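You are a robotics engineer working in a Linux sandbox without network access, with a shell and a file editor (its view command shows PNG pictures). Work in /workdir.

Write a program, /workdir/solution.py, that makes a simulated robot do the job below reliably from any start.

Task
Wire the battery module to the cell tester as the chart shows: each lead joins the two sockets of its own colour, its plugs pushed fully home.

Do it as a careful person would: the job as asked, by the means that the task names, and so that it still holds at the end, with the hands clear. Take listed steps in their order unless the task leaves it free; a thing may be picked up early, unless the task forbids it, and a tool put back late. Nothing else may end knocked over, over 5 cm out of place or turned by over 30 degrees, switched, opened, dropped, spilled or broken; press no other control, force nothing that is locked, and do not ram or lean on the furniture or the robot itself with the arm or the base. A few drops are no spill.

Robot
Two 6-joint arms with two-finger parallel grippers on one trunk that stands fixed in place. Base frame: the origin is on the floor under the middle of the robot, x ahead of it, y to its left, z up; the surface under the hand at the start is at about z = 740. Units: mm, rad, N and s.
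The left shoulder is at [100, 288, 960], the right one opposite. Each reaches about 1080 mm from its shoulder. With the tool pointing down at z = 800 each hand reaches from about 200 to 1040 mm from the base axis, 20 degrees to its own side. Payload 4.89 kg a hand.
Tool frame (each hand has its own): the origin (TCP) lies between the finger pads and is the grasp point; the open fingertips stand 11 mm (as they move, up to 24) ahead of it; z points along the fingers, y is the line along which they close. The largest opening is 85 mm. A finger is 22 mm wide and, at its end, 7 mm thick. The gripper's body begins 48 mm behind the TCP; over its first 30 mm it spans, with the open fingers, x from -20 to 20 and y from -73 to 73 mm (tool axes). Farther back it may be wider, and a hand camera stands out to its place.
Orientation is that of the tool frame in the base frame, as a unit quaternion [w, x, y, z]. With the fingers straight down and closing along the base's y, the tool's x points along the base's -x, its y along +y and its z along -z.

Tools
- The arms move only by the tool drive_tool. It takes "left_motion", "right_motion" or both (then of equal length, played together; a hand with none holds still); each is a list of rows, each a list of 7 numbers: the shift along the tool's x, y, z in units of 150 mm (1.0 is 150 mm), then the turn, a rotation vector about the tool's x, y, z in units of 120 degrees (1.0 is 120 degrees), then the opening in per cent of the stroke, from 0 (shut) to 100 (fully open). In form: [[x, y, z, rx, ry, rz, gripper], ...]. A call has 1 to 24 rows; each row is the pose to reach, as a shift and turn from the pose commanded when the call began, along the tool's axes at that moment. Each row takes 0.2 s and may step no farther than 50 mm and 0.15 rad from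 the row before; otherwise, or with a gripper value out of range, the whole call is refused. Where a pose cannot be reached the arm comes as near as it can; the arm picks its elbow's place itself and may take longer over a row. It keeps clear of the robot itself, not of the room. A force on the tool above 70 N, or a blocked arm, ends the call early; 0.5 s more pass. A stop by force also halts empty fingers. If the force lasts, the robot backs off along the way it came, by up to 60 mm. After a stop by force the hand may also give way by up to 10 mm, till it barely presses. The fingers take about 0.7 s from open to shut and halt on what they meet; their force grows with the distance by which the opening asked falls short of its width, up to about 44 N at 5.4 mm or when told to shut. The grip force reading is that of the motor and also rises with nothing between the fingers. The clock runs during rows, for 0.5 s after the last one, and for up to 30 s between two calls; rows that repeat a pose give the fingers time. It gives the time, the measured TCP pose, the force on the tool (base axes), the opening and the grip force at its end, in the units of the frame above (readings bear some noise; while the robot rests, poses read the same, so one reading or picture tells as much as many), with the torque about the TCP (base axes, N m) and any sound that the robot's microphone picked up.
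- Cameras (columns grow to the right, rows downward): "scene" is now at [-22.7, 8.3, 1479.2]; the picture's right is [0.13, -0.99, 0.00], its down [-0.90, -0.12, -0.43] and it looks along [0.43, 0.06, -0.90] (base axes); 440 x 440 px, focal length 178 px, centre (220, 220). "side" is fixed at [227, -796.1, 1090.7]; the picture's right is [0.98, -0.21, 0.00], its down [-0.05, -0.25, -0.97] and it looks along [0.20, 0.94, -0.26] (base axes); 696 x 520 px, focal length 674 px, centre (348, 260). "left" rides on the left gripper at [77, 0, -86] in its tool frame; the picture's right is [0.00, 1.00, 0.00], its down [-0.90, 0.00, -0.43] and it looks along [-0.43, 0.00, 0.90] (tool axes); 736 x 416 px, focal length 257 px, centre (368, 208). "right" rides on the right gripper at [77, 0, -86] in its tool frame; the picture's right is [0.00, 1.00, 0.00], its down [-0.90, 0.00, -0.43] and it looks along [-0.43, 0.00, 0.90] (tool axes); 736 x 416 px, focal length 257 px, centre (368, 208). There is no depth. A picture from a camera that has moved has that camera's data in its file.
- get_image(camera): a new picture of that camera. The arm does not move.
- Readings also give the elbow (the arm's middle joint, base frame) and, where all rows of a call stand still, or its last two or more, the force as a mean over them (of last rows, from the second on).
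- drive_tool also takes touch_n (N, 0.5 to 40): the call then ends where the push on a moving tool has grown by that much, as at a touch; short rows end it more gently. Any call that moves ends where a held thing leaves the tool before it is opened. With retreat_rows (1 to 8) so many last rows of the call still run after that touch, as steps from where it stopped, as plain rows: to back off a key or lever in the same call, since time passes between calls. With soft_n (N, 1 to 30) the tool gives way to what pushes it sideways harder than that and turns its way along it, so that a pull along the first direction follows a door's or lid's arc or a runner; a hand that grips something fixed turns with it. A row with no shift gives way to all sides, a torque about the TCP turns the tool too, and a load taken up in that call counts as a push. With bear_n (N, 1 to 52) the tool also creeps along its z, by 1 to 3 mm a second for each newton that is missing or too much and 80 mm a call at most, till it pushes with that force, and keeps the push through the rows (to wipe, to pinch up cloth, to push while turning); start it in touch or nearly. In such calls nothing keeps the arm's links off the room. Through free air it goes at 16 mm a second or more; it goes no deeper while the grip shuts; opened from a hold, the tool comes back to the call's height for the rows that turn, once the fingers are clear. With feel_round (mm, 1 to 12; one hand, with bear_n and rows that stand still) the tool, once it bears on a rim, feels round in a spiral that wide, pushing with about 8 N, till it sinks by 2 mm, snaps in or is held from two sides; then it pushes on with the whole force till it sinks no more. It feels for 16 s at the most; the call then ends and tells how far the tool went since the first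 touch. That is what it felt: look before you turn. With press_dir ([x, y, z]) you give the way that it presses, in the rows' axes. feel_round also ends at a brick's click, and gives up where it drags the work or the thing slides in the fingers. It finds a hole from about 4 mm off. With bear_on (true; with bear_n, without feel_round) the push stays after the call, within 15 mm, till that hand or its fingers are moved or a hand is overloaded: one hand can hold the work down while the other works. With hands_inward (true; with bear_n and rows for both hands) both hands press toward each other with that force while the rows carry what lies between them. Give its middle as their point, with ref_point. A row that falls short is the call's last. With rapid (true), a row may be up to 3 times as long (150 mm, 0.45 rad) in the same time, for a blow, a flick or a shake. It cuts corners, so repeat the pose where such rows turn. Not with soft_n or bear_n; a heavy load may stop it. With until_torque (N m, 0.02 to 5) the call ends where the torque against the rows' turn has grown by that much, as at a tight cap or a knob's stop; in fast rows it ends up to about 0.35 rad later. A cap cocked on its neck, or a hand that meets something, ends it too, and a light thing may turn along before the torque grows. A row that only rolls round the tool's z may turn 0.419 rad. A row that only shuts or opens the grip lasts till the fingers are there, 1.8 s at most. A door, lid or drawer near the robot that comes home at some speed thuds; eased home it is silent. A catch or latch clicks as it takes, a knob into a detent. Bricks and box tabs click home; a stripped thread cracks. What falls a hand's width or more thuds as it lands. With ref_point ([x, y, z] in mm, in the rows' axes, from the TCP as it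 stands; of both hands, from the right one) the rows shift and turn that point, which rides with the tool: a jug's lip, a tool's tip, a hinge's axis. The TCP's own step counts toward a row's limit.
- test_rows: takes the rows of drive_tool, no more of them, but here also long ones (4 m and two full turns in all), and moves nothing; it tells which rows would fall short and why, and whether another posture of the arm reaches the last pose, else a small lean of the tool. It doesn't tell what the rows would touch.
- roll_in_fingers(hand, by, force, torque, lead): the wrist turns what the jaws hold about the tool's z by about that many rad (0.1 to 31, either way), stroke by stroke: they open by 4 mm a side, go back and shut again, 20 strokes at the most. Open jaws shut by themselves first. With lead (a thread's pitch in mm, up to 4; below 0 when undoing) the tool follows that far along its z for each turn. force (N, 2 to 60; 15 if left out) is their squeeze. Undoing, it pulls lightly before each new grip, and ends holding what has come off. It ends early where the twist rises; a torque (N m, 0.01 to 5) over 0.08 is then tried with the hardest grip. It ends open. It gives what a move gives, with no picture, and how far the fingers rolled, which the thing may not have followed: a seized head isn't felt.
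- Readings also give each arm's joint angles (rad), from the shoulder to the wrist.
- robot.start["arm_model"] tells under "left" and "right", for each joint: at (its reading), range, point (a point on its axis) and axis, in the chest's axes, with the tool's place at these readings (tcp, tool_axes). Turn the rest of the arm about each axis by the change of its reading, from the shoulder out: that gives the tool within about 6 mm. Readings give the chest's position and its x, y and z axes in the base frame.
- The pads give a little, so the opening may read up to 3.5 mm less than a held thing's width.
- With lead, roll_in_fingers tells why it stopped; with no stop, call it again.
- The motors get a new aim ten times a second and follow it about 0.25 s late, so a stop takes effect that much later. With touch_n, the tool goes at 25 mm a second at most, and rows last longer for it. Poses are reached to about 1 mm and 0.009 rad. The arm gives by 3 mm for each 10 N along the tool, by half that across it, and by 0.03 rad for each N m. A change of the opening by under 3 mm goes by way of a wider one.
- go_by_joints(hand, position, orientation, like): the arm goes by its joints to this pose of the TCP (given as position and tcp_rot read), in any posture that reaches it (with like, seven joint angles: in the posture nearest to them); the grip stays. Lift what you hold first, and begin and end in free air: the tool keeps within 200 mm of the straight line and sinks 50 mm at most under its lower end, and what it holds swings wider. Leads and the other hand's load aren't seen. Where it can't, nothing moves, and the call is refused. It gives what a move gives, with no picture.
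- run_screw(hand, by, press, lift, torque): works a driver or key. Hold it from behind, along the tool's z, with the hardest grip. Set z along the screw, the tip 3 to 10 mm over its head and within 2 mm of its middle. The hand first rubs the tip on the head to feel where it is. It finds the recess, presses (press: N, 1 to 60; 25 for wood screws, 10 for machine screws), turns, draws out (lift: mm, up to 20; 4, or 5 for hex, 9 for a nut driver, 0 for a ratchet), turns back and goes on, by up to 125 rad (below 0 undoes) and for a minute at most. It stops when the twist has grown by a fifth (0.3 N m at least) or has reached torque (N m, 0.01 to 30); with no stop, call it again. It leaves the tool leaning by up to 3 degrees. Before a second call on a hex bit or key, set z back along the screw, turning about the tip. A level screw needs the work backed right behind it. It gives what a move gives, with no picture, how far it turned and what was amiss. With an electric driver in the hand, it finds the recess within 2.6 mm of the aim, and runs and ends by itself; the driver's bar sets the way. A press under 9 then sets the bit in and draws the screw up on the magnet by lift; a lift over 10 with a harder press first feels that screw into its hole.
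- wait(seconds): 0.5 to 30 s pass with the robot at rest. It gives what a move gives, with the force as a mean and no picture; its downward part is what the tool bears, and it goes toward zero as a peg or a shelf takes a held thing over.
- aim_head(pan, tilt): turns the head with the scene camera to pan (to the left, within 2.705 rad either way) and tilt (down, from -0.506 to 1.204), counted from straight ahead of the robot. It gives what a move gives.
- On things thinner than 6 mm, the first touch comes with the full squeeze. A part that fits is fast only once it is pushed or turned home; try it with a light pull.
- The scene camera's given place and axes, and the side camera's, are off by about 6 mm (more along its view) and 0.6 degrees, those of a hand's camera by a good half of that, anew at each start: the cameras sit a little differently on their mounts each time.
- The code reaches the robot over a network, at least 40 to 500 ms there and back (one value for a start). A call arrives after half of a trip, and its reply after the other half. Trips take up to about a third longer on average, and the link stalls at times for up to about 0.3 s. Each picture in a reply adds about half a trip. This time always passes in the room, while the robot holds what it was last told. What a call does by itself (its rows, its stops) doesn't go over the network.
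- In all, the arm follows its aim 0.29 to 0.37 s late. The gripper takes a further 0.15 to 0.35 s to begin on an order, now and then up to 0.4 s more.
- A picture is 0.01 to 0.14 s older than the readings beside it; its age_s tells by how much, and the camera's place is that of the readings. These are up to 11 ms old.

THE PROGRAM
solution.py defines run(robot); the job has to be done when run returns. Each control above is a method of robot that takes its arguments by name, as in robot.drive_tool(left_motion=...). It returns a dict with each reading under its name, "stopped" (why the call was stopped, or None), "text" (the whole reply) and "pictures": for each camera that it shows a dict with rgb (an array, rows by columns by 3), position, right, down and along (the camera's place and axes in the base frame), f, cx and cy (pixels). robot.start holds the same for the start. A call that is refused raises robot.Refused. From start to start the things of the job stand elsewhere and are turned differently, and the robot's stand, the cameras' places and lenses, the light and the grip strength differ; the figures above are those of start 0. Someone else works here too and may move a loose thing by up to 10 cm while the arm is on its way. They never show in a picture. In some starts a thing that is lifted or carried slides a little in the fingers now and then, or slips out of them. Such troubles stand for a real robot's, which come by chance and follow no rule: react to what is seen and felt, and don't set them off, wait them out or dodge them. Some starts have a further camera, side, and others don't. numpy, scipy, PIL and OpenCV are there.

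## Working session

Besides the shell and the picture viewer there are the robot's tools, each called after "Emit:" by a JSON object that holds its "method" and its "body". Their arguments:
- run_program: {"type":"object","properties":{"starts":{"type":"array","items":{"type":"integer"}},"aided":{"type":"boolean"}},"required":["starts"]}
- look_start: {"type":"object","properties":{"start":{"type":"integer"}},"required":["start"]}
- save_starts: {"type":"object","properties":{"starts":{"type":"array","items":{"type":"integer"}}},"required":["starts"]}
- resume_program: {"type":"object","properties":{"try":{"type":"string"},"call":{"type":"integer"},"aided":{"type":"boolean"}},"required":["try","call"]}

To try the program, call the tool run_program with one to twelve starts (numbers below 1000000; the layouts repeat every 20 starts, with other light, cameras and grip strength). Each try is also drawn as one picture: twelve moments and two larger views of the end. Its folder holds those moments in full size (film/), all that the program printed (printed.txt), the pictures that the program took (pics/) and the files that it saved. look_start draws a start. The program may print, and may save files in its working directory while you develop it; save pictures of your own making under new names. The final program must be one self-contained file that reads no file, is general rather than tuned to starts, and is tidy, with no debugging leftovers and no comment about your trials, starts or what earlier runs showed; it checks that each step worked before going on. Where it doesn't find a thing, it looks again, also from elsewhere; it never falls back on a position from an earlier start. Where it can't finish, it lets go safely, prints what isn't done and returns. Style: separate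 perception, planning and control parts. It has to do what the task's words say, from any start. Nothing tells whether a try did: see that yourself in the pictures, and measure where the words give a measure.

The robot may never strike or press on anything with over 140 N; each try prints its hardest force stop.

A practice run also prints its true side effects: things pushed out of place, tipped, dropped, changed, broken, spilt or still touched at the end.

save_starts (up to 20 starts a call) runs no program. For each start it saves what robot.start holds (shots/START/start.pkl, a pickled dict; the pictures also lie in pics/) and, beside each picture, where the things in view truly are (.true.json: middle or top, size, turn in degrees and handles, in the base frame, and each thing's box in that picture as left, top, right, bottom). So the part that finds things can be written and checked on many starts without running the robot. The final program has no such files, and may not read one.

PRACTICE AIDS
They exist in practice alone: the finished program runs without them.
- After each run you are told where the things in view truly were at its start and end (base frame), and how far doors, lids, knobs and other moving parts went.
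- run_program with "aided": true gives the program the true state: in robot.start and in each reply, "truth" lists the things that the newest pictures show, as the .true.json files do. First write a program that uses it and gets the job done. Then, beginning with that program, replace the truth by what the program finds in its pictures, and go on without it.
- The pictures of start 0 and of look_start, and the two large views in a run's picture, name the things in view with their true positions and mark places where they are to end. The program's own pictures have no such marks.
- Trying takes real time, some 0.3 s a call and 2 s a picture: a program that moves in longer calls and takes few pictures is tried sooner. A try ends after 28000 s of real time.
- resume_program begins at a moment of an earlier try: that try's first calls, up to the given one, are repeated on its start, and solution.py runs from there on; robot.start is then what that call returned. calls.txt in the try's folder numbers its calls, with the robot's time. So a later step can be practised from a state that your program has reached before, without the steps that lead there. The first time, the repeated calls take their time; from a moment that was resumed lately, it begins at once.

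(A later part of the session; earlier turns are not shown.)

View /workdir/dev/a.png

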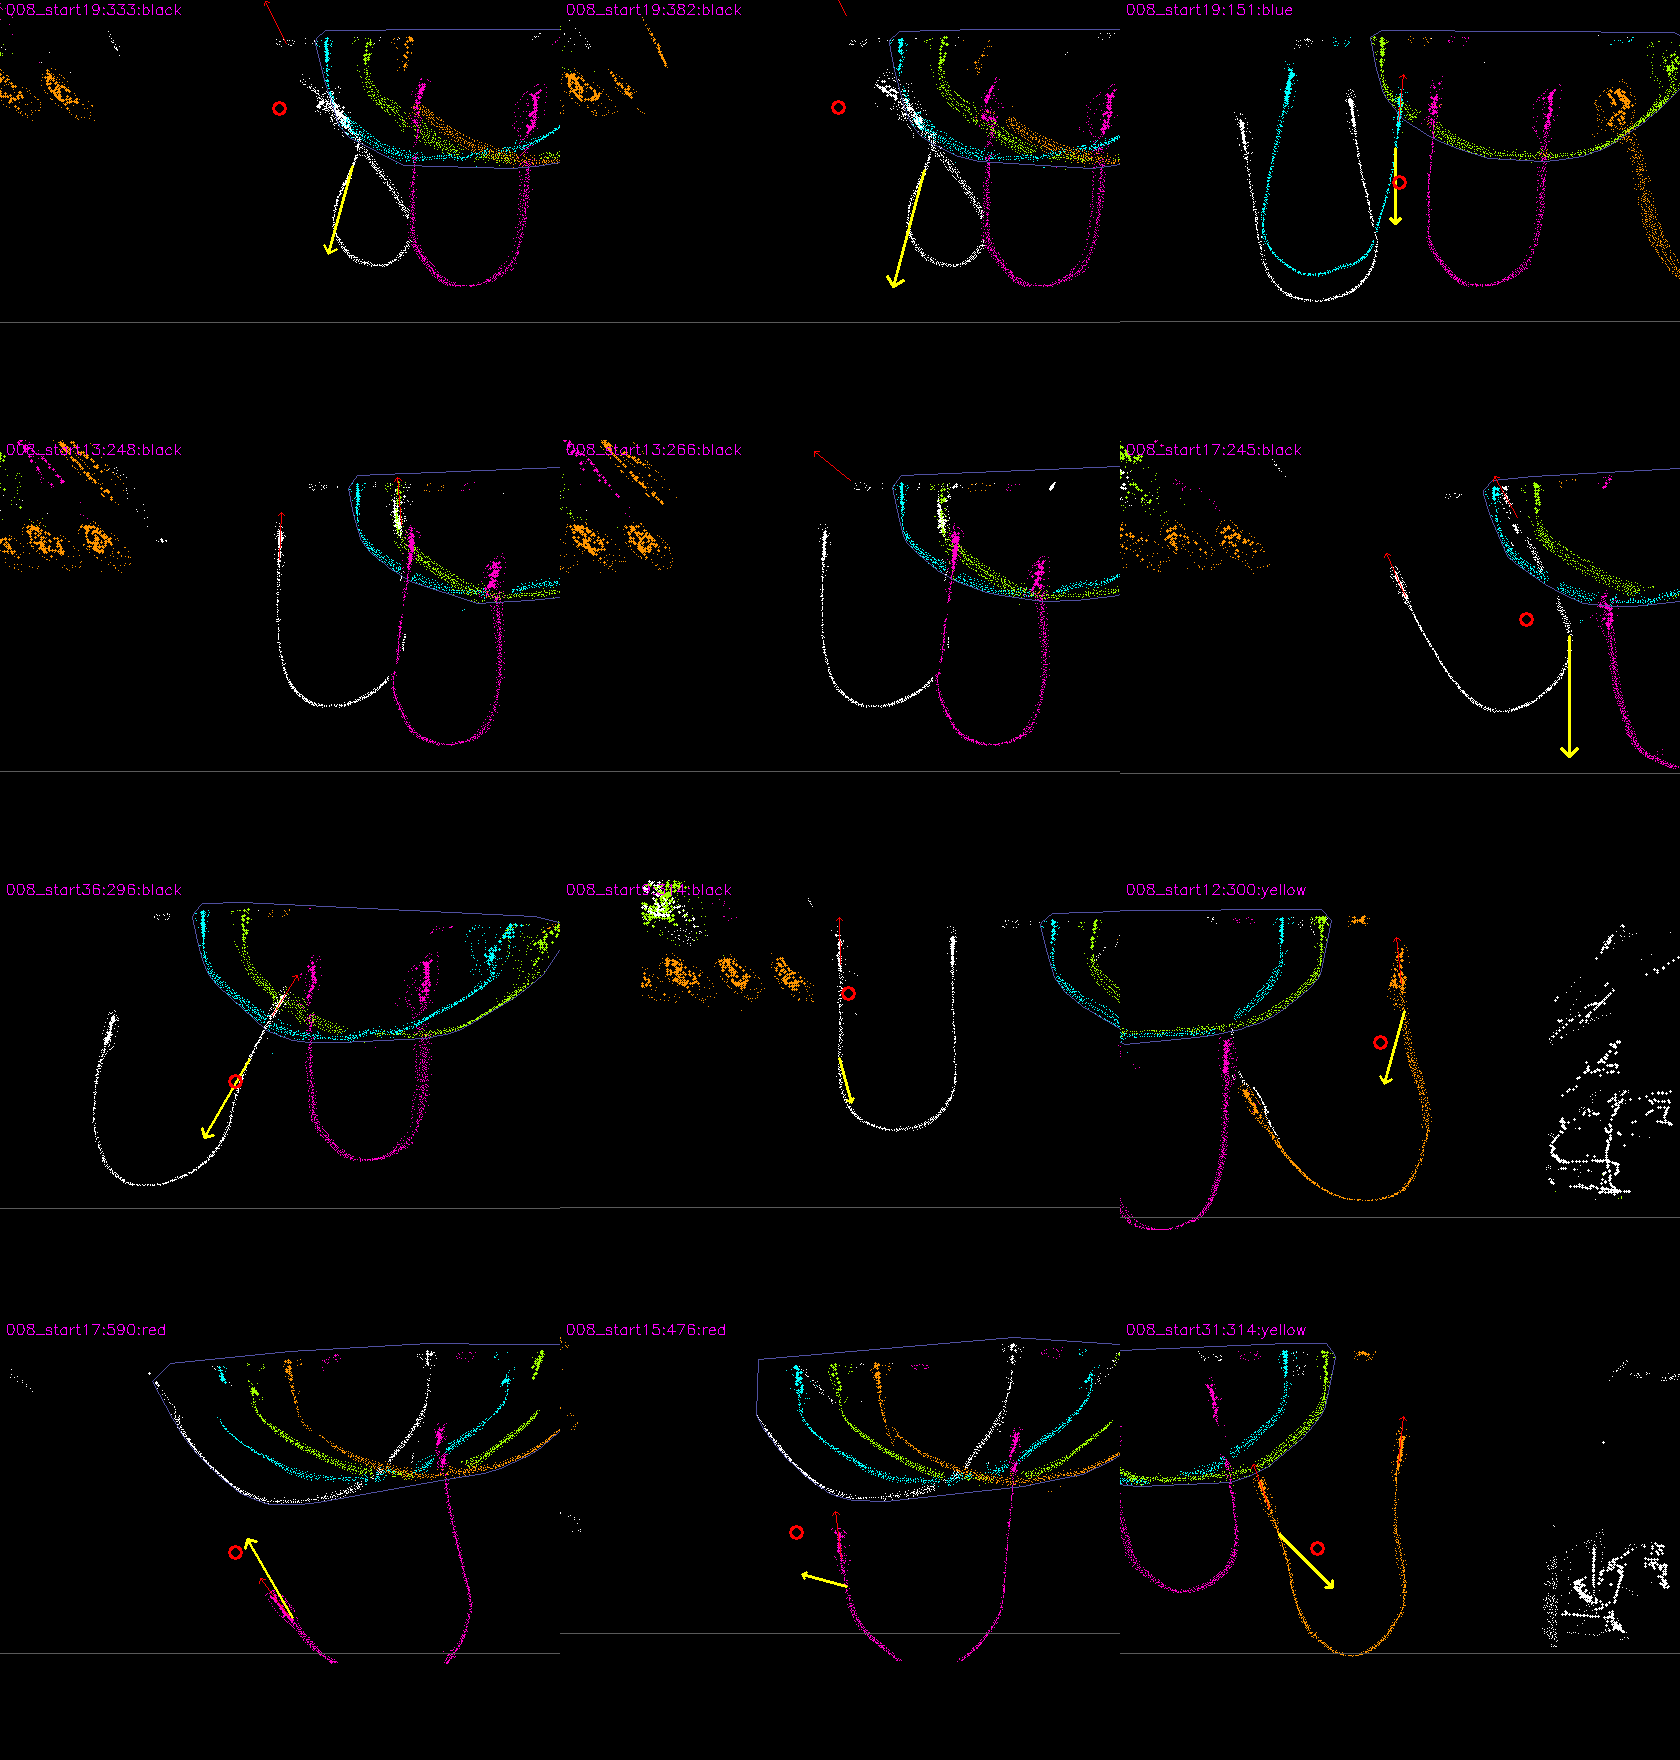

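```bash
cd /workdir; ls; wc -l src/*.py; cat src/p1.py
```

```text
dev
pics
runs
shots
solution.py
src
start0
  373 src/p1.py
  345 src/p2.py
  239 src/p3.py
  526 src/p4.py
 1483 total
"""Wire the battery module to the cell tester with five banana-plug leads.

The hand cameras are calibrated on the socket rows. Then, lead by lead, the bench is surveyed from
three places, plugs that lie under finished cables are drawn out by their own cable, and each plug
is picked up, pushed home and looked at. Lengths are in mm, angles in rad, forces in N.
"""
import itertools
from copy import copy
from dataclasses import dataclass, replace
from functools import cached_property

import cv2
import numpy as np
from scipy.ndimage import map_coordinates
from scipy.optimize import least_squares
from scipy.sparse.csgraph import dijkstra
from scipy.spatial import cKDTree
from scipy.spatial.transform import Rotation

COLOURS = ("black", "blue", "green", "yellow", "red")
DEVICES = ("module", "tester")
UP = np.array([0.0, 0.0, 1.0])
BENCH_Z = 740.0

SOCKET_HEIGHT = 45.0
SOCKET_PITCH = 40.0
DISC_RADIUS = 12.5
DEVICE_SIZE = np.array([120.0, 230.0, 115.0])

# Places along a plug, from the middle of its body toward the pin.
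BODY_HALF = np.array([14.0, 6.0, 6.0])
PIN_TIP = 33.5
RELIEF_END = -25.0
HOME_DEPTH = 19.0
LEAD_LENGTH = 400.0

FINGER_REACH = 23.9
FINGER_HALF_WIDTH = 11.0


# ------------------------------------------------------------------------------------------------
# Geometry
# ------------------------------------------------------------------------------------------------

def heading(yaw):
    return np.array([np.cos(yaw), np.sin(yaw), 0.0])


def leftward(yaw):
    return np.array([-np.sin(yaw), np.cos(yaw), 0.0])


def level_axes(yaw):
    return np.column_stack([heading(yaw), leftward(yaw), UP])


def tool_axes(yaw=0.0, tilt=0.0, roll=0.0):
    """Fingers down and leaning toward the heading by tilt, with the camera on the near side."""
    return Rotation.from_euler("ZXY", [yaw, roll, -tilt]).as_matrix() @ np.diag([-1.0, 1.0, -1.0])


def bearing(vector):
    return float(np.arctan2(vector[1], vector[0]))


def wrap(angle):
    return (angle + np.pi) % (2 * np.pi) - np.pi


def ramp(x, zero, one):
    return np.clip((x - zero) / (one - zero), 0.0, 1.0)


def lattice(*ranges):
    return np.stack(np.meshgrid(*ranges, indexing="ij"), -1)


def circle(count):
    angles = np.arange(count) * 2 * np.pi / count
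    return np.column_stack([np.cos(angles), np.sin(angles)])


def level_ring(count):
    return np.pad(circle(count), ((0, 0), (0, 1)))


# ------------------------------------------------------------------------------------------------
# Perception: pictures
# ------------------------------------------------------------------------------------------------

def sample(image, pixels):
    if image.ndim == 2:
        return map_coordinates(image, [pixels[..., 1], pixels[..., 0]], order=1, mode="nearest")
    return np.stack([sample(image[..., k], pixels) for k in range(image.shape[2])], -1)


def disc_kernel(radius):
    return cv2.getStructuringElement(cv2.MORPH_ELLIPSE, (2 * radius + 1, 2 * radius + 1))


def colour_maps(smooth):
    """For each pixel, from 0 to 1, how well it matches each lead colour, white and the blue mat."""
    hue, saturation, value = cv2.split(cv2.cvtColor(smooth / 255, cv2.COLOR_RGB2HSV))
    matlike = (abs(hue - 210) < 25) & (saturation > 0.12) & (saturation < 0.6) & (value > 0.25)
    mat = np.median(smooth[matlike], 0) if matlike.sum() > 500 else np.array([100.0, 130.0, 160.0])
    r, g, b = cv2.split((smooth + 4) / (mat + 4).astype(np.float32))

    def hued(middle, width, pale):
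        off = abs((hue - middle + 180) % 360 - 180)
        return (ramp(off, width + 8, width - 8) * ramp(saturation, pale - 0.1, pale + 0.1)
                * ramp(value, 0.06, 0.14))

    maps = {"red": hued(355, 25, 0.36), "yellow": hued(54, 22, 0.33), "green": hued(140, 32, 0.3)}
    maps["blue"] = hued(221, 18, 0.4) * ramp(g / b, 0.89, 0.7) * ramp(b, 0.3, 0.45)
    coloured = np.max(list(maps.values()), 0)
    chroma = (smooth.max(2) - smooth.min(2)) / float(max(mat[2] - mat[0], 30.0))
    fringe = cv2.dilate(np.maximum(maps["red"], maps["yellow"]), disc_kernel(2))
    maps["black"] = ramp(b, 0.7, 0.45) * ramp(chroma, 0.65, 0.35) * (1 - fringe)
    light = np.minimum(np.maximum(g, b), 1.1)
    groove = ramp(light / cv2.morphologyEx(light, cv2.MORPH_CLOSE, disc_kernel(4)), 0.8, 0.62)
    maps["black"] = np.maximum(maps["black"], groove * (1 - cv2.dilate(coloured, disc_kernel(2))))
    maps["white"] = ramp(saturation, 0.36, 0.24) * ramp(r, 0.6, 0.85)
    bluish = ramp(abs(hue - 210), 45, 30) * ramp(saturation, 0.06, 0.12) * ramp(r / b, 1.4, 1.3)
    maps["mat"] = bluish * (1 - maps["blue"]) * (1 - maps["black"])
    maps["dull"] = (1 - maps["mat"]) * (1 - coloured) * ramp(b, 0.85, 0.75)
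    return maps


class View:
    """A hand camera's picture with its pose. mount: the camera's shift and turn in its own axes."""

    def __init__(self, picture, mount=None):
        self.smooth = cv2.GaussianBlur(np.asarray(picture["rgb"], np.float32), (0, 0), 0.7)
        self.size = np.array(self.smooth.shape[1::-1])
        self.f = float(picture["f"])
        self.middle = np.array([picture["cx"], picture["cy"]]) - 0.5
        self.given_position = np.array(picture["position"], float)
        axes = np.array([picture[k] for k in ("right", "down", "along")], float).T
        self.given_axes = Rotation.from_matrix(axes).as_matrix()
        self.set_mount(np.zeros(6) if mount is None else mount)
        self.hidden = np.zeros(self.smooth.shape[:2], bool)

    def set_mount(self, mount):
        self.position = self.given_position + self.given_axes @ mount[:3]
        self.axes = self.given_axes @ Rotation.from_rotvec(mount[3:]).as_matrix()

    def hide(self, points):
        """Disregard what the convex hull of these points covers."""
        mask = np.zeros(self.hidden.shape, np.uint8)
        outline = cv2.convexHull(self.project(points).astype(np.float32))
        cv2.fillConvexPoly(mask, np.round(outline).astype(np.int32), 1)
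        self.hidden = self.hidden | (cv2.dilate(mask, disc_kernel(1)) > 0)

    def without(self, points):
        view = copy(self)
        view.hide(points)
        return view

    def hide_gripper(self, tcp, tool, gap):
        pad, tip = gap / 2, 24.0 - 13.0 * (gap / 85.0) ** 2
        parts = ((11.5, (pad, tip), (pad + 8, tip), (pad, tip - 45), (pad + 17, tip - 38)),
                 (19.5, (pad + 3, tip - 40), (pad + 13, tip - 40), (8, -66), (22, -66)),
                 (14.0, (pad + 22, tip - 45), (pad + 31, tip - 47), (66, -64), (20, -64)),
                 (20.0, (0, -55), (24, -55), (0, -70), (40, -70)))
        for (half_width, *profile), sign in itertools.product(parts, (-1, 1)):
            corners = [[x, sign * y, z] for x in (-half_width, half_width) for y, z in profile]
            self.hide(tcp + np.array(corners) @ tool.T)

    @cached_property
    def maps(self):
        return colour_maps(self.smooth)

    @cached_property
    def colours(self):
        return np.dstack([self.maps[colour] for colour in COLOURS])

    @cached_property
    def widened_colours(self):
        return cv2.dilate(self.colours, disc_kernel(1))

    @cached_property
    def scale(self):
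        """Each pixel's width on the bench."""
        pixels = np.moveaxis(np.indices(self.hidden.shape)[::-1], 0, -1)
        return self.depth(self.at_height(pixels, BENCH_Z)) / self.f

    def inset(self, mask):
        """How far inside the mask each pixel is, in mm on the bench."""
        return cv2.distanceTransform(mask.astype(np.uint8), cv2.DIST_L2, 5) * self.scale

    def bulk(self, name):
        """Where a map shows things that are too large for a plug."""
        core = np.uint8(self.inset((self.maps[name] > 0.4) & ~self.hidden) > 6)
        _, labels, boxes, middles = cv2.connectedComponentsWithStats(core)
        small = boxes[:, 2:4].max(1) * sample(self.scale, np.nan_to_num(middles)) < 58
        return self.inset(small[labels] | (core == 0)) < 11

    @cached_property
    def clutter(self):
        """Where trays, tools and other dark things show."""
        return self.bulk("dull")

    def depth(self, points):
        return (np.asarray(points) - self.position) @ self.axes[:, 2]

    def project(self, points):
        local = (np.asarray(points) - self.position) @ self.axes
        return self.middle + self.f * local[..., :2] / np.maximum(local[..., 2:], 1.0)

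    def at_height(self, pixels, z):
        flat = (np.asarray(pixels, float) - self.middle) / self.f
        rays = np.concatenate([flat, np.ones_like(flat[..., :1])], -1) @ self.axes.T
        return self.position + rays * ((z - self.position[2]) / np.minimum(rays[..., 2], -0.05))[..., None]

    def read(self, image, points):
        """The image's values where the points appear, and which of the points are in sight."""
        pixels = np.round(self.project(points)).astype(int)
        column, row = np.moveaxis(np.clip(pixels, 0, self.size - 1), -1, 0)
        seen = (column == pixels[..., 0]) & (row == pixels[..., 1]) & ~self.hidden[row, column]
        return image[row, column], seen


# ------------------------------------------------------------------------------------------------
# Perception: socket rows
# ------------------------------------------------------------------------------------------------

@dataclass
class Panel:
    """A device's front: its middle socket, the way a plug goes in, and the colours from the left."""
    centre: np.ndarray
    yaw: float
    order: tuple

    def socket(self, colour):
        return self.centre + (2 - self.order.index(colour)) * SOCKET_PITCH * leftward(self.yaw)

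    def on_face(self, colour, offsets):
        """Points on the front, given to the left of and above a socket."""
        return self.socket(colour) + offsets @ level_axes(self.yaw).T[1:]

    def covers(self, points, margin):
        """Which points lie in the device, grown by a margin."""
        ahead, aside, above = np.moveaxis((points - self.centre) @ level_axes(self.yaw), -1, 0)
        depth, width, height = DEVICE_SIZE
        return ((ahead > -margin) & (ahead < depth + margin) & (abs(aside) < width / 2 + margin)
                & (above < height - SOCKET_HEIGHT + margin))


def find_panels(view, level):
    """Rows of five differently coloured discs on white, at the sockets' height."""
    cell = 2.0
    grid = lattice(view.position[0] + np.arange(40.0, 560.0, cell),
                   view.position[1] + np.arange(-450.0, 450.0, cell), [level])[:, :, 0]

    def on_ring(name, radius, degrees):
        image = (view.maps[name] * ~view.hidden).astype(np.float32)
        rings = [view.project(grid + radius * np.array([0, np.cos(a), np.sin(a)])) for a in np.radians(degrees)]
        return np.mean([cv2.remap(image, ring.astype(np.float32), None, cv2.INTER_LINEAR) for ring in rings], 0)

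    def row_match(image, yaw):
        shifts = [k * SOCKET_PITCH / cell * leftward(yaw) for k in range(-2, 3)]
        return sum(cv2.warpAffine(image, np.array([[1, 0, s[1]], [0, 1, s[0]]]), image.shape[1::-1])
                   for s in shifts)

    discs = np.dstack([on_ring(colour, 9.5, range(0, 360, 45)) for colour in COLOURS])
    discs *= on_ring("white", 16.0, [-45, -10, 25, 155, 190, 225])[..., None]
    yaws = np.radians(np.arange(-36, 37, 2))
    rows = np.array([row_match(discs.max(2), yaw) for yaw in yaws])
    panels = []
    for _ in range(4):
        k, i, j = np.unravel_index(rows.argmax(), rows.shape)
        rows[:, np.linalg.norm(grid - grid[i, j], axis=-1) < 170] = 0
        sockets = grid[i, j] + np.outer(2 - np.arange(5), SOCKET_PITCH * leftward(yaws[k]))
        match = sample(discs, ((sockets - grid[0, 0]) / cell)[:, 1::-1])
        order = max(itertools.permutations(range(5)), key=lambda p: match[range(5), p].sum())
        if match[range(5), order].min() > 0.25 and match[range(5), order].mean() > 0.45:
            panels.append(Panel(grid[i, j].copy(), yaws[k], tuple(COLOURS[c] for c in order)))
    return panels


def locate_disc(view, panel, colour, search, least):
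    """Pixel of a socket's middle, from the rim of its disc; None if too little of the rim shows."""
    spokes = circle(72)
    radii = np.arange(DISC_RADIUS - search - 1.5, DISC_RADIUS + search + 1.5, 0.1)
    points = panel.on_face(colour, spokes[:, None] * radii[:, None])
    own, in_sight = view.read(view.maps[colour], points)
    seen = in_sight.all(1)
    good = seen & (own[:, 0] > 0.4)
    if good.mean() < least:
        return None
    shades = sample(view.smooth, view.project(points))
    disc, ends = np.median(shades[good, 0], 0), shades[seen, -1]
    face = np.median(ends[ends.min(1) >= np.median(ends.min(1))], 0)
    if face.min() < disc.min() + 15:
        return None
    share = (shades - disc) @ (face - disc) / np.sum((face - disc) ** 2)
    first, spoke = np.argmax(share > 0.5, 1), np.arange(len(spokes))
    good &= (first > 0) & (share[spoke, np.minimum(first + 12, len(radii) - 1)] > 0.7)
    if good.mean() < least:
        return None
    low, high = share[spoke, first - 1][good], share[spoke, first][good]
    rim = spokes[good] * (radii[first[good]] - 0.1 * (high - 0.5) / (high - low))[:, None]
    fit = least_squares(lambda c: np.r_[np.hypot(*(rim - c[:2]).T) - c[2], c[2] - DISC_RADIUS],
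                        [0, 0, DISC_RADIUS], loss="cauchy", f_scale=0.25)
    if np.sum(abs(fit.fun) < 0.45) < least * len(spokes) or abs(fit.x[2] - DISC_RADIUS) > 1.2:
        return None
    return view.project(panel.on_face(colour, fit.x[:2]))


def sight_discs(views, panel, search, least):
    sightings = [(view, colour, locate_disc(view, panel, colour, search, least))
                 for view in views for colour in COLOURS]
    return [s for s in sightings if s[2] is not None]


def disc_misses(panel, sightings):
    return np.concatenate([view.project(panel.socket(colour)) - pixel for view, colour, pixel in sightings])


def calibrate(views, panel):
    """The camera's true mount and the panel's pose from several views of its discs, or None."""
    def apply(x):
        for view in views:
            view.set_mount(x[4:])
        return Panel(x[:3].copy(), x[3], panel.order)

    def residuals(x):
        return np.r_[disc_misses(apply(x), sightings), x[4:7] * 0.03, x[7:] * 25, (x[2] - panel.centre[2]) * 0.01]

    x = np.r_[panel.centre, panel.yaw, np.zeros(6)]
    for search in (6, 6, 3, 2):
        sightings = sight_discs(views, apply(x), search, 0.65)
        if len(sightings) < 4:
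            return None
        fit = least_squares(residuals, x, loss="soft_l1", f_scale=0.3, x_scale="jac")
        x = fit.x
    print("calibration", len(sightings), x.round(4), np.sqrt(np.mean(fit.fun ** 2)).round(3))  # dev
    if len(sightings) < 3 * len(views) or np.sqrt(np.mean(fit.fun ** 2)) > 0.5:
        return None
    return x[4:], apply(x)


def track_panel(views, panel):
    """The panel's pose as these views show it; None if its discs aren't near where they were."""
    def shifted(x):
        return Panel(panel.centre + [x[0], x[1], 0], panel.yaw + x[2], panel.order)

    x = np.zeros(3)
    for search in (5, 5, 2):
        sightings = sight_discs(views, shifted(x), search, 0.36)
        if not sightings:
            return None
        fit = least_squares(lambda x: np.r_[disc_misses(shifted(x), sightings), x * [0.05, 0.05, 8]], x,
                            loss="soft_l1", f_scale=0.3, x_scale=[1, 1, 0.02])
        x = fit.x
    enough = len({colour for _, colour, _ in sightings}) >= 2
    return shifted(x) if enough and np.median(abs(fit.fun)) < 0.8 else None


def search_panel(view, panel):
    """The row of sockets in a picture that is like this panel and nearest to it, or None."""
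    alike = [found for found in find_panels(view, panel.centre[2]) if found.order == panel.order]
    return min(alike, key=lambda found: np.linalg.norm(found.centre - panel.centre), default=None)


def follow_panel(views, panel):
    """Like track_panel, but searches the pictures if the device has been moved."""
    found = track_panel(views, panel)
    for view in views:
        if found is None:
            rough = search_panel(view, panel)
            found = rough and track_panel(views, rough)
    return found
```

```bash
cd /workdir; cat src/p2.py
```

```text
# ------------------------------------------------------------------------------------------------
# Perception: plugs and cables
# ------------------------------------------------------------------------------------------------

@dataclass
class Plug:
    """A plug's pose; its first axis points to the pin. misfit is near 0 for a clear sighting."""
    colour: str
    centre: np.ndarray
    axes: np.ndarray
    misfit: float = 0.0

    @property
    def yaw(self):
        return bearing(self.axes[:, 0])

    @property
    def pitch(self):
        return float(np.arcsin(self.axes[2, 0]))

    def point(self, along):
        return self.centre + along * self.axes[:, 0]

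    def place(self, part):
        return self.centre + part @ self.axes.T

    def moved(self, step):
        turn = Rotation.from_rotvec(step[3:]).as_matrix()
        return Plug(self.colour, self.centre + self.axes @ step[:3], self.axes @ turn)


def rounded_box(half, radius):
    signs = np.array(list(itertools.product((-1, 1), repeat=3)))
    bulges = np.vstack([np.eye(3), (1 - np.eye(3)) / np.sqrt(2)])
    return np.vstack([signs * (half - radius + radius * bulge) for bulge in bulges])


def turned_part(*stations):
    return np.array([[along, *(radius * spoke)] for along, radius in stations for spoke in circle(12)])


BODY = rounded_box(BODY_HALF, 1.2)
RELIEF = turned_part((-BODY_HALF[0], 4.5), (RELIEF_END, 2.6))
STUB = turned_part((RELIEF_END, 1.8), (RELIEF_END - 14, 1.8))

# How far a fit may shift a plug along, across and up, roll, pitch and yaw it, and widen its outline.
ANY_POSE = (50, 50, 50, 0.15, 1, 2, 0.7)
ON_BENCH = (50, 50, 0, 0, 0, 2, 0.7)
NEARBY = (1, 1, 0, 0, 0, 0, 0.7)
IN_FINGERS = (20, 1, 0, 0, 0, 0, 0.7)
IN_SOCKET = (20, 1, 0, 0, 0, 0, 0)


def outline_distance(view, points, pixels):
    """Signed distance in pixels to the outline of the points' convex hull; negative inside."""
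    flat = view.project(points)
    hull = flat[cv2.convexHull(flat.astype(np.float32), returnPoints=False)[:, 0]]
    edges = np.roll(hull, -1, 0) - hull
    normals = edges[:, ::-1] * [1, -1] / (np.linalg.norm(edges, axis=1, keepdims=True) + 1e-9)
    return (pixels @ normals.T - np.sum(normals * hull, 1)).max(-1)


def plug_distance(view, plug, pixels, parts=(BODY, RELIEF, STUB)):
    return np.min([outline_distance(view, plug.place(part), pixels) for part in parts], 0)


def plug_cover(view, plug, pixels, bloom):
    """How much of each pixel the plug covers, if blur widens its outline by bloom."""
    return 0.5 - 0.5 * np.tanh((plug_distance(view, plug, pixels) - bloom) / 1.2)


def plug_evidence(view, plug, margin):
    """The pixels round a plug, how much each has its colour, and how much each counts."""
    reach = margin * view.f / max(view.depth(plug.centre), 40.0)
    flat = view.project(plug.place(np.vstack([BODY, RELIEF])))
    low, high = np.clip([flat.min(0) - reach, flat.max(0) + reach + 1], 0, view.size).astype(int)
    pixels = lattice(np.arange(low[0], high[0]), np.arange(low[1], high[1])).reshape(-1, 2)
    pixels = pixels[~view.hidden[pixels[:, 1], pixels[:, 0]]]
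    pixels = pixels[plug_distance(view, plug, pixels, (BODY, RELIEF)) < reach]
    own = view.maps[plug.colour][pixels[:, 1], pixels[:, 0]]
    others = [colour != plug.colour for colour in COLOURS]
    foreign = view.widened_colours[pixels[:, 1], pixels[:, 0]][:, others].max(1)
    return pixels, own, 1 - 0.8 * foreign * (1 - own)


def fit_plug(views, plug, spread, margins=(6.0, 3.5)):
    """Fit a plug's outline to its colour in the views; None if it is out of sight."""
    spread = np.array(spread, float)
    free = spread > 0
    step = np.zeros(7)

    def residuals(x):
        step[free] = x
        trial = plug.moved(step[:6])
        misses = [(plug_cover(view, trial, pixels, step[6]) - own) * weight
                  for view, pixels, own, weight in evidence]
        return np.concatenate(misses + [x / spread[free]])

    for margin in margins:
        evidence = [(view, *plug_evidence(view, plug.moved(step[:6]), margin)) for view in views]
        evidence = [e for e in evidence if len(e[1]) > 80]
        if not evidence:
            return None
        scale = np.array([1, 1, 1, 0.05, 0.05, 0.05, 0.3])[free]
        step[free] = least_squares(residuals, step[free], x_scale=scale, max_nfev=12, ftol=1e-3).x
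    found = plug.moved(step[:6])
    wrong = area = 3.0
    for view, pixels, own, weight in evidence:
        cover = plug_cover(view, found, pixels, np.clip(step[6], -0.6, 1.2))
        wrong += np.sum(((cover - own) * weight) ** 2)
        area += np.sum(cover * weight ** 2)
    return replace(found, misfit=wrong / area)


def pin_contrast(views, plug):
    """How much greyer than the blue mat beside it the place of the pin is."""
    def greyness(view, aside):
        line = plug.place(lattice(np.arange(22.0, 32.0, 1.5), [aside], [0.0]).reshape(-1, 3))
        r, _, b = (sample(view.smooth, view.project(line)) + 5).T
        return np.median(np.log(r / b))

    return np.median([max(greyness(view, aside) for aside in (-1, 0, 1)) - min(greyness(view, -5), greyness(view, 5))
                      for view in views])


def seated_plug(panel, colour, depth=HOME_DEPTH):
    """A plug whose tip is that far inside its socket."""
    return Plug(colour, panel.socket(colour) + (depth - PIN_TIP) * heading(panel.yaw), level_axes(panel.yaw))


def plug_depth(views, panel, colour):
    """How far the plug in a socket is pushed in: 0 if there is none, None if it can't be told."""
    views = [view.without(panel.on_face(colour, (DISC_RADIUS + 1.5) * circle(24))) for view in views]
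    fits = [fit_plug(views, seated_plug(panel, colour, depth), IN_SOCKET) for depth in (HOME_DEPTH, 9.0)]
    plug = min((fit for fit in fits if fit is not None), key=lambda fit: fit.misfit, default=None)
    if plug is None:
        return None
    depth = float((plug.point(PIN_TIP) - panel.socket(colour)) @ heading(panel.yaw))
    print("  depth", colour, depth, plug.misfit)  # dev
    if plug.misfit > 0.5 or not 2 < depth < HOME_DEPTH + 5:
        return 0.0
    return depth if plug.misfit < 0.25 else None


def slip_in_hand(view, expected):
    """How far a held plug's rear end is from where it should be, lengthwise."""
    view = view.without(expected.place(lattice([2.0, 60.0], [-14.0, 14.0], [6.0]).reshape(-1, 3)))
    seen = fit_plug([view], expected, IN_FINGERS)
    if seen is not None: print("  slip", (seen.centre - expected.centre) @ expected.axes[:, :2], seen.misfit)  # dev
    if seen is None or seen.misfit > 0.45:
        return np.inf
    return float((seen.centre - expected.centre) @ expected.axes[:, 0])


def front_edge(views, middle):
    """The x of the bench's near edge, where the blue of the mat ends."""
    grid = middle + lattice(np.arange(-400.0, -180, 2), np.arange(-260.0, 261, 10), [-SOCKET_HEIGHT])[:, :, 0]
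    steps = 0.0
    for view in views:
        shades, seen = view.read(view.smooth + 10, grid)
        blueness = np.log(shades[..., 2] / shades[..., 0])
        steps = steps + np.sum((blueness[6:] - blueness[:-6]) * (seen[6:] & seen[:-6]), 1)
    return float(grid[np.convolve(steps, np.ones(5), "same").argmax() + 3, 0, 0])


def chain_lengths(points, start):
    """The way from start to each point, going from point to point and shunning gaps."""
    tree = cKDTree(np.vstack([start, points]))
    links = tree.sparse_distance_matrix(tree, 40.0, output_type="coo_matrix").tocsr()
    links.data += 0.02 * np.maximum(links.data - 6, 0) ** 2 + 1e-6
    return dijkstra(links, indices=0)[1:]


class Survey:
    """What several views from different places show of the space in front of the devices."""

    def __init__(self, views, panels, bench_z, edge):
        self.views, self.panels, self.bench_z, self.edge = list(views), list(panels), bench_z, edge
        self._clouds = {}

    def _shades(self, points):
        """By view, point and colour: the match; 1 where the view doesn't show the point."""
        shades, seen = map(np.array, zip(*(view.read(view.colours, points) for view in self.views)))
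        return np.where(seen[..., None], shades, 1.0), seen

    def occupied(self, points, colours=COLOURS):
        """Where all views but one show one of the colours, and the last some lead's colour."""
        shades, _ = self._shades(points)
        own = np.sort(shades[..., [COLOURS.index(colour) for colour in colours]], 0)[1].max(-1, initial=0)
        return np.minimum(own, shades.max(-1).min(0)) > 0.5

    def blocked(self, points, colours=COLOURS):
        """Where there is one of these leads or some large dark thing."""
        clutter, seen = map(np.array, zip(*(view.read(view.clutter, points) for view in self.views)))
        return self.occupied(points, colours) | (clutter | ~seen).all(0)

    def on_mat(self, points):
        """Which points are over bare mat."""
        points = points * (1 - UP) + self.bench_z * UP
        bare = np.max([np.multiply(*view.read(view.maps["mat"], points)) for view in self.views], 0) > 0.5
        return bare & (points[..., 0] > self.edge)

    def cloud(self, colour):
        """Points of a lead in space, and its half thickness at each."""
        if colour not in self._clouds:
            views = self.views[:3]
            bulks = [view.clutter if colour == "black" else view.bulk(colour) for view in views]
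            points, radii = map(np.concatenate, zip(*(self._triangulate(view, colour, bulk)
                                                      for view, bulk in zip(views, bulks))))
            _, kept = np.unique(np.round(points / 2.5), axis=0, return_index=True)
            bulky = sum(np.multiply(*view.read(bulk, points[kept])) for view, bulk in zip(views, bulks))
            self._clouds[colour] = points[kept[bulky < 2]], radii[kept[bulky < 2]]
        return self._clouds[colour]

    def _triangulate(self, view, colour, bulk):
        own = ((view.maps[colour] > 0.4) & ~view.hidden & ~bulk).astype(np.uint8)
        bridged = cv2.morphologyEx(own, cv2.MORPH_CLOSE, disc_kernel(3)) & (view.colours.max(2) > 0.3)
        inset = cv2.distanceTransform(own | bridged, cv2.DIST_L2, 5)
        rows, columns = np.nonzero(own & (inset >= cv2.dilate(inset, disc_kernel(1)) - 0.5) & (view.scale < 2.2))
        pixels = np.column_stack([columns, rows])
        heights = self.bench_z + np.arange(-9.0, 66.0, 1.5)[:, None]
        shades, seen = self._shades(view.at_height(pixels, heights))
        shades = np.maximum(shades[..., COLOURS.index(colour)], 0.3 * shades.max(-1))
        score = np.where(seen, shades, 0.5).prod(0) * (seen.sum(0) > 1)
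        score = cv2.GaussianBlur(score, (1, 5), 0) if len(pixels) else score
        weights = score ** 2 * (score > 0.6 * score.max(0)) * (abs(heights - heights[score.argmax(0), 0]) < 24)
        z = (weights * heights).sum(0) / (weights.sum(0) + 1e-9)
        points = view.at_height(pixels, z)
        good = (score.max(0) > 0.25) & (z > self.bench_z - 4) & self._in_work_area(points)
        good &= (points[:, 0] > self.edge + 6) | (colour != "black")
        return points[good], ((inset - 0.5)[rows, columns] * view.depth(points) / view.f)[good]

    def _in_work_area(self, points):
        """In front of the devices or beside them, but neither on nor between them."""
        ahead, aside, _ = np.moveaxis([(points - p.centre) @ level_axes(p.yaw) for p in self.panels], -1, 0)
        return (((ahead < -7) | (abs(aside) > DEVICE_SIZE[1] / 2 + 25)).all(0)
                & ((ahead > -420) & (ahead < 110) & (abs(aside) < 450)).any(0))

    def loose_plugs(self, colour):
        """The plugs of a colour that are in no socket, the clearest first."""
        points = self.cloud(colour)[0]
        seated = [seated_plug(panel, colour) for panel in self.panels]
        fits = [self._plug_at(colour, lump, points[np.linalg.norm(points - lump, axis=1) < 30])
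                for lump in self._lumps(colour)[:5]]
        likely = []
        for fit in sorted((fit for fit in fits if fit is not None and fit.misfit < 0.4), key=lambda fit: fit.misfit):
            in_socket = any(np.linalg.norm((fit.centre - plug.centre) * [1, 1, 2]) < 55 for plug in seated)
            if not in_socket and all(np.linalg.norm(fit.centre - other.centre) > 13 for other in likely):
                likely.append(fit)
        return [plug for plug in likely if self._is_lead_end(plug, seated + likely)]

    def _is_lead_end(self, plug, others):
        """Tell a plug from other things of its colour by the bench round it and the cable that leaves it."""
        ring = plug.centre + 26 * level_ring(24)
        bare = [np.multiply(*view.read(np.maximum(view.maps["mat"], view.maps["white"]), ring)) for view in self.views]
        cable, along = self.trace(plug)
        if np.max(bare, 0).mean() < 0.55 or np.sum((along < 150) & self._beside_mat(cable)) < 20:
            return False
        far = cable[along > 0.7 * LEAD_LENGTH]
        joined = any((np.linalg.norm(far - other.point(RELIEF_END), axis=1) < 25).any() for other in others)
        if plug.centre[0] < self.edge + 12 or (plug.colour == "black" and not joined):
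            return plug.misfit < 0.12
        return joined or plug.misfit < 0.3

    def _beside_mat(self, points):
        return self.on_mat(points[:, None] + 12 * level_ring(4)).sum(1) > 1

    def _lumps(self, colour):
        """Places where a lead is thicker than its cable, the most pluglike first."""
        points, radii = self.cloud(colour)
        thick = radii > 3.6
        for panel in self.panels:
            thick &= np.linalg.norm(points - seated_plug(panel, colour).centre, axis=1) > 24
        lumps = []
        while thick.any():
            centre = points[thick][radii[thick].argmax()]
            for _ in range(2):
                members = thick & (np.linalg.norm(points - centre, axis=1) < 20)
                centre = points[members].mean(0)
            thick &= ~members
            distances = np.linalg.norm(points - centre, axis=1)
            around = (distances > 28) & (distances < 90)
            cable, clutter = np.sum(around & (radii < 3)), np.sum(around & (radii > 4.5))
            if members.sum() >= 3:
                lumps.append((2 * min(members.sum(), 25) + min(cable, 30) - 0.3 * clutter, centre))
        return [centre for _, centre in sorted(lumps, key=lambda lump: -lump[0])]

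    def _plug_at(self, colour, centre, points):
        axis = np.linalg.svd(points - points.mean(0), full_matrices=False)[2][0]
        fits = []
        for pin in (axis, -axis):
            axes = Rotation.from_euler("ZY", [bearing(pin), -np.arcsin(pin[2])]).as_matrix()
            fit = fit_plug(self.views, Plug(colour, centre + 2 * pin, axes), ANY_POSE)
            if fit is not None and fit.centre[2] > self.bench_z:
                fits.append(replace(fit, misfit=fit.misfit + 0.08 * ramp(pin_contrast(self.views, fit), 0.14, 0.04)))
        return min(fits, key=lambda fit: fit.misfit + 0.06 * self._runs_on(fit), default=None)

    def _runs_on(self, plug):
        """Whether the lead goes on beyond a plug's pin rather than behind the plug."""
        points = self.cloud(plug.colour)[0]
        ahead, behind = (np.sum(np.linalg.norm(points - plug.point(along), axis=1) < 22) for along in (55, -55))
        return ahead > behind

    def trace(self, plug):
        """Points of a plug's cable and how far along it each one lies, the nearest first."""
        points = self.cloud(plug.colour)[0]
        along = chain_lengths(points, plug.point(RELIEF_END)) - RELIEF_END
        kept = (along < 1.5 * LEAD_LENGTH) & (np.linalg.norm(points - plug.centre, axis=1) > 24)
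        order = np.argsort(along[kept])
        return points[kept][order], along[kept][order]

    def strands(self, colour):
        """The points of a lead's cable that have the mat beside them."""
        points, radii = self.cloud(colour)
        return points[(radii < 3.6) & self._beside_mat(points)]

    def far_end(self, plug):
        """A guess at a lead's other plug, where its cable is last seen; None if too little shows."""
        points, along = self.trace(plug)
        length = min(along.max(initial=0), 1.1 * LEAD_LENGTH)
        last = abs(along - length) < 45
        if length < 0.3 * LEAD_LENGTH or last.sum() < 5 or self._beside_mat(points).sum() < 60:
            return None
        slope, end = np.polyfit(along[last] - length, points[last], 1)
        return Plug(plug.colour, end, level_axes(bearing(slope)), misfit=1.0)

    def hidden_plug(self, colour, known):
        """A guess at a plug that doesn't show: of the cable's bare ends, the nearest to the devices."""
        points = self.strands(colour)
        seeds = [Plug(colour, point, np.eye(3)) for point in points[::len(points) // 12 + 1]]
        ends = [end for end in map(self.far_end, known + seeds) if end is not None
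                and all(np.linalg.norm(end.centre - plug.centre) > 45 for plug in known)]
        return max(ends, key=lambda end: end.centre[0], default=None)

    def lies_over(self, upper, lower):
        """Whether one lead's cable crosses over another's."""
        a, b = self.strands(upper), self.strands(lower)
        if not len(a) or not len(b):
            return False
        a_gaps, b_gaps = cKDTree(b[:, :2]).query(a[:, :2])[0], cKDTree(a[:, :2]).query(b[:, :2])[0]
        a, b = a[a_gaps < 14], b[b_gaps < 14]
        a_gaps.min() < 5 and min(len(a), len(b)) > 10 and print("  cross", upper, lower, a_gaps.min(), len(a), np.median(a[:, 2]) - np.median(b[:, 2]))  # dev
        return a_gaps.min() < 5 and min(len(a), len(b)) > 10 and np.median(a[:, 2]) > np.median(b[:, 2]) + 0.7
```

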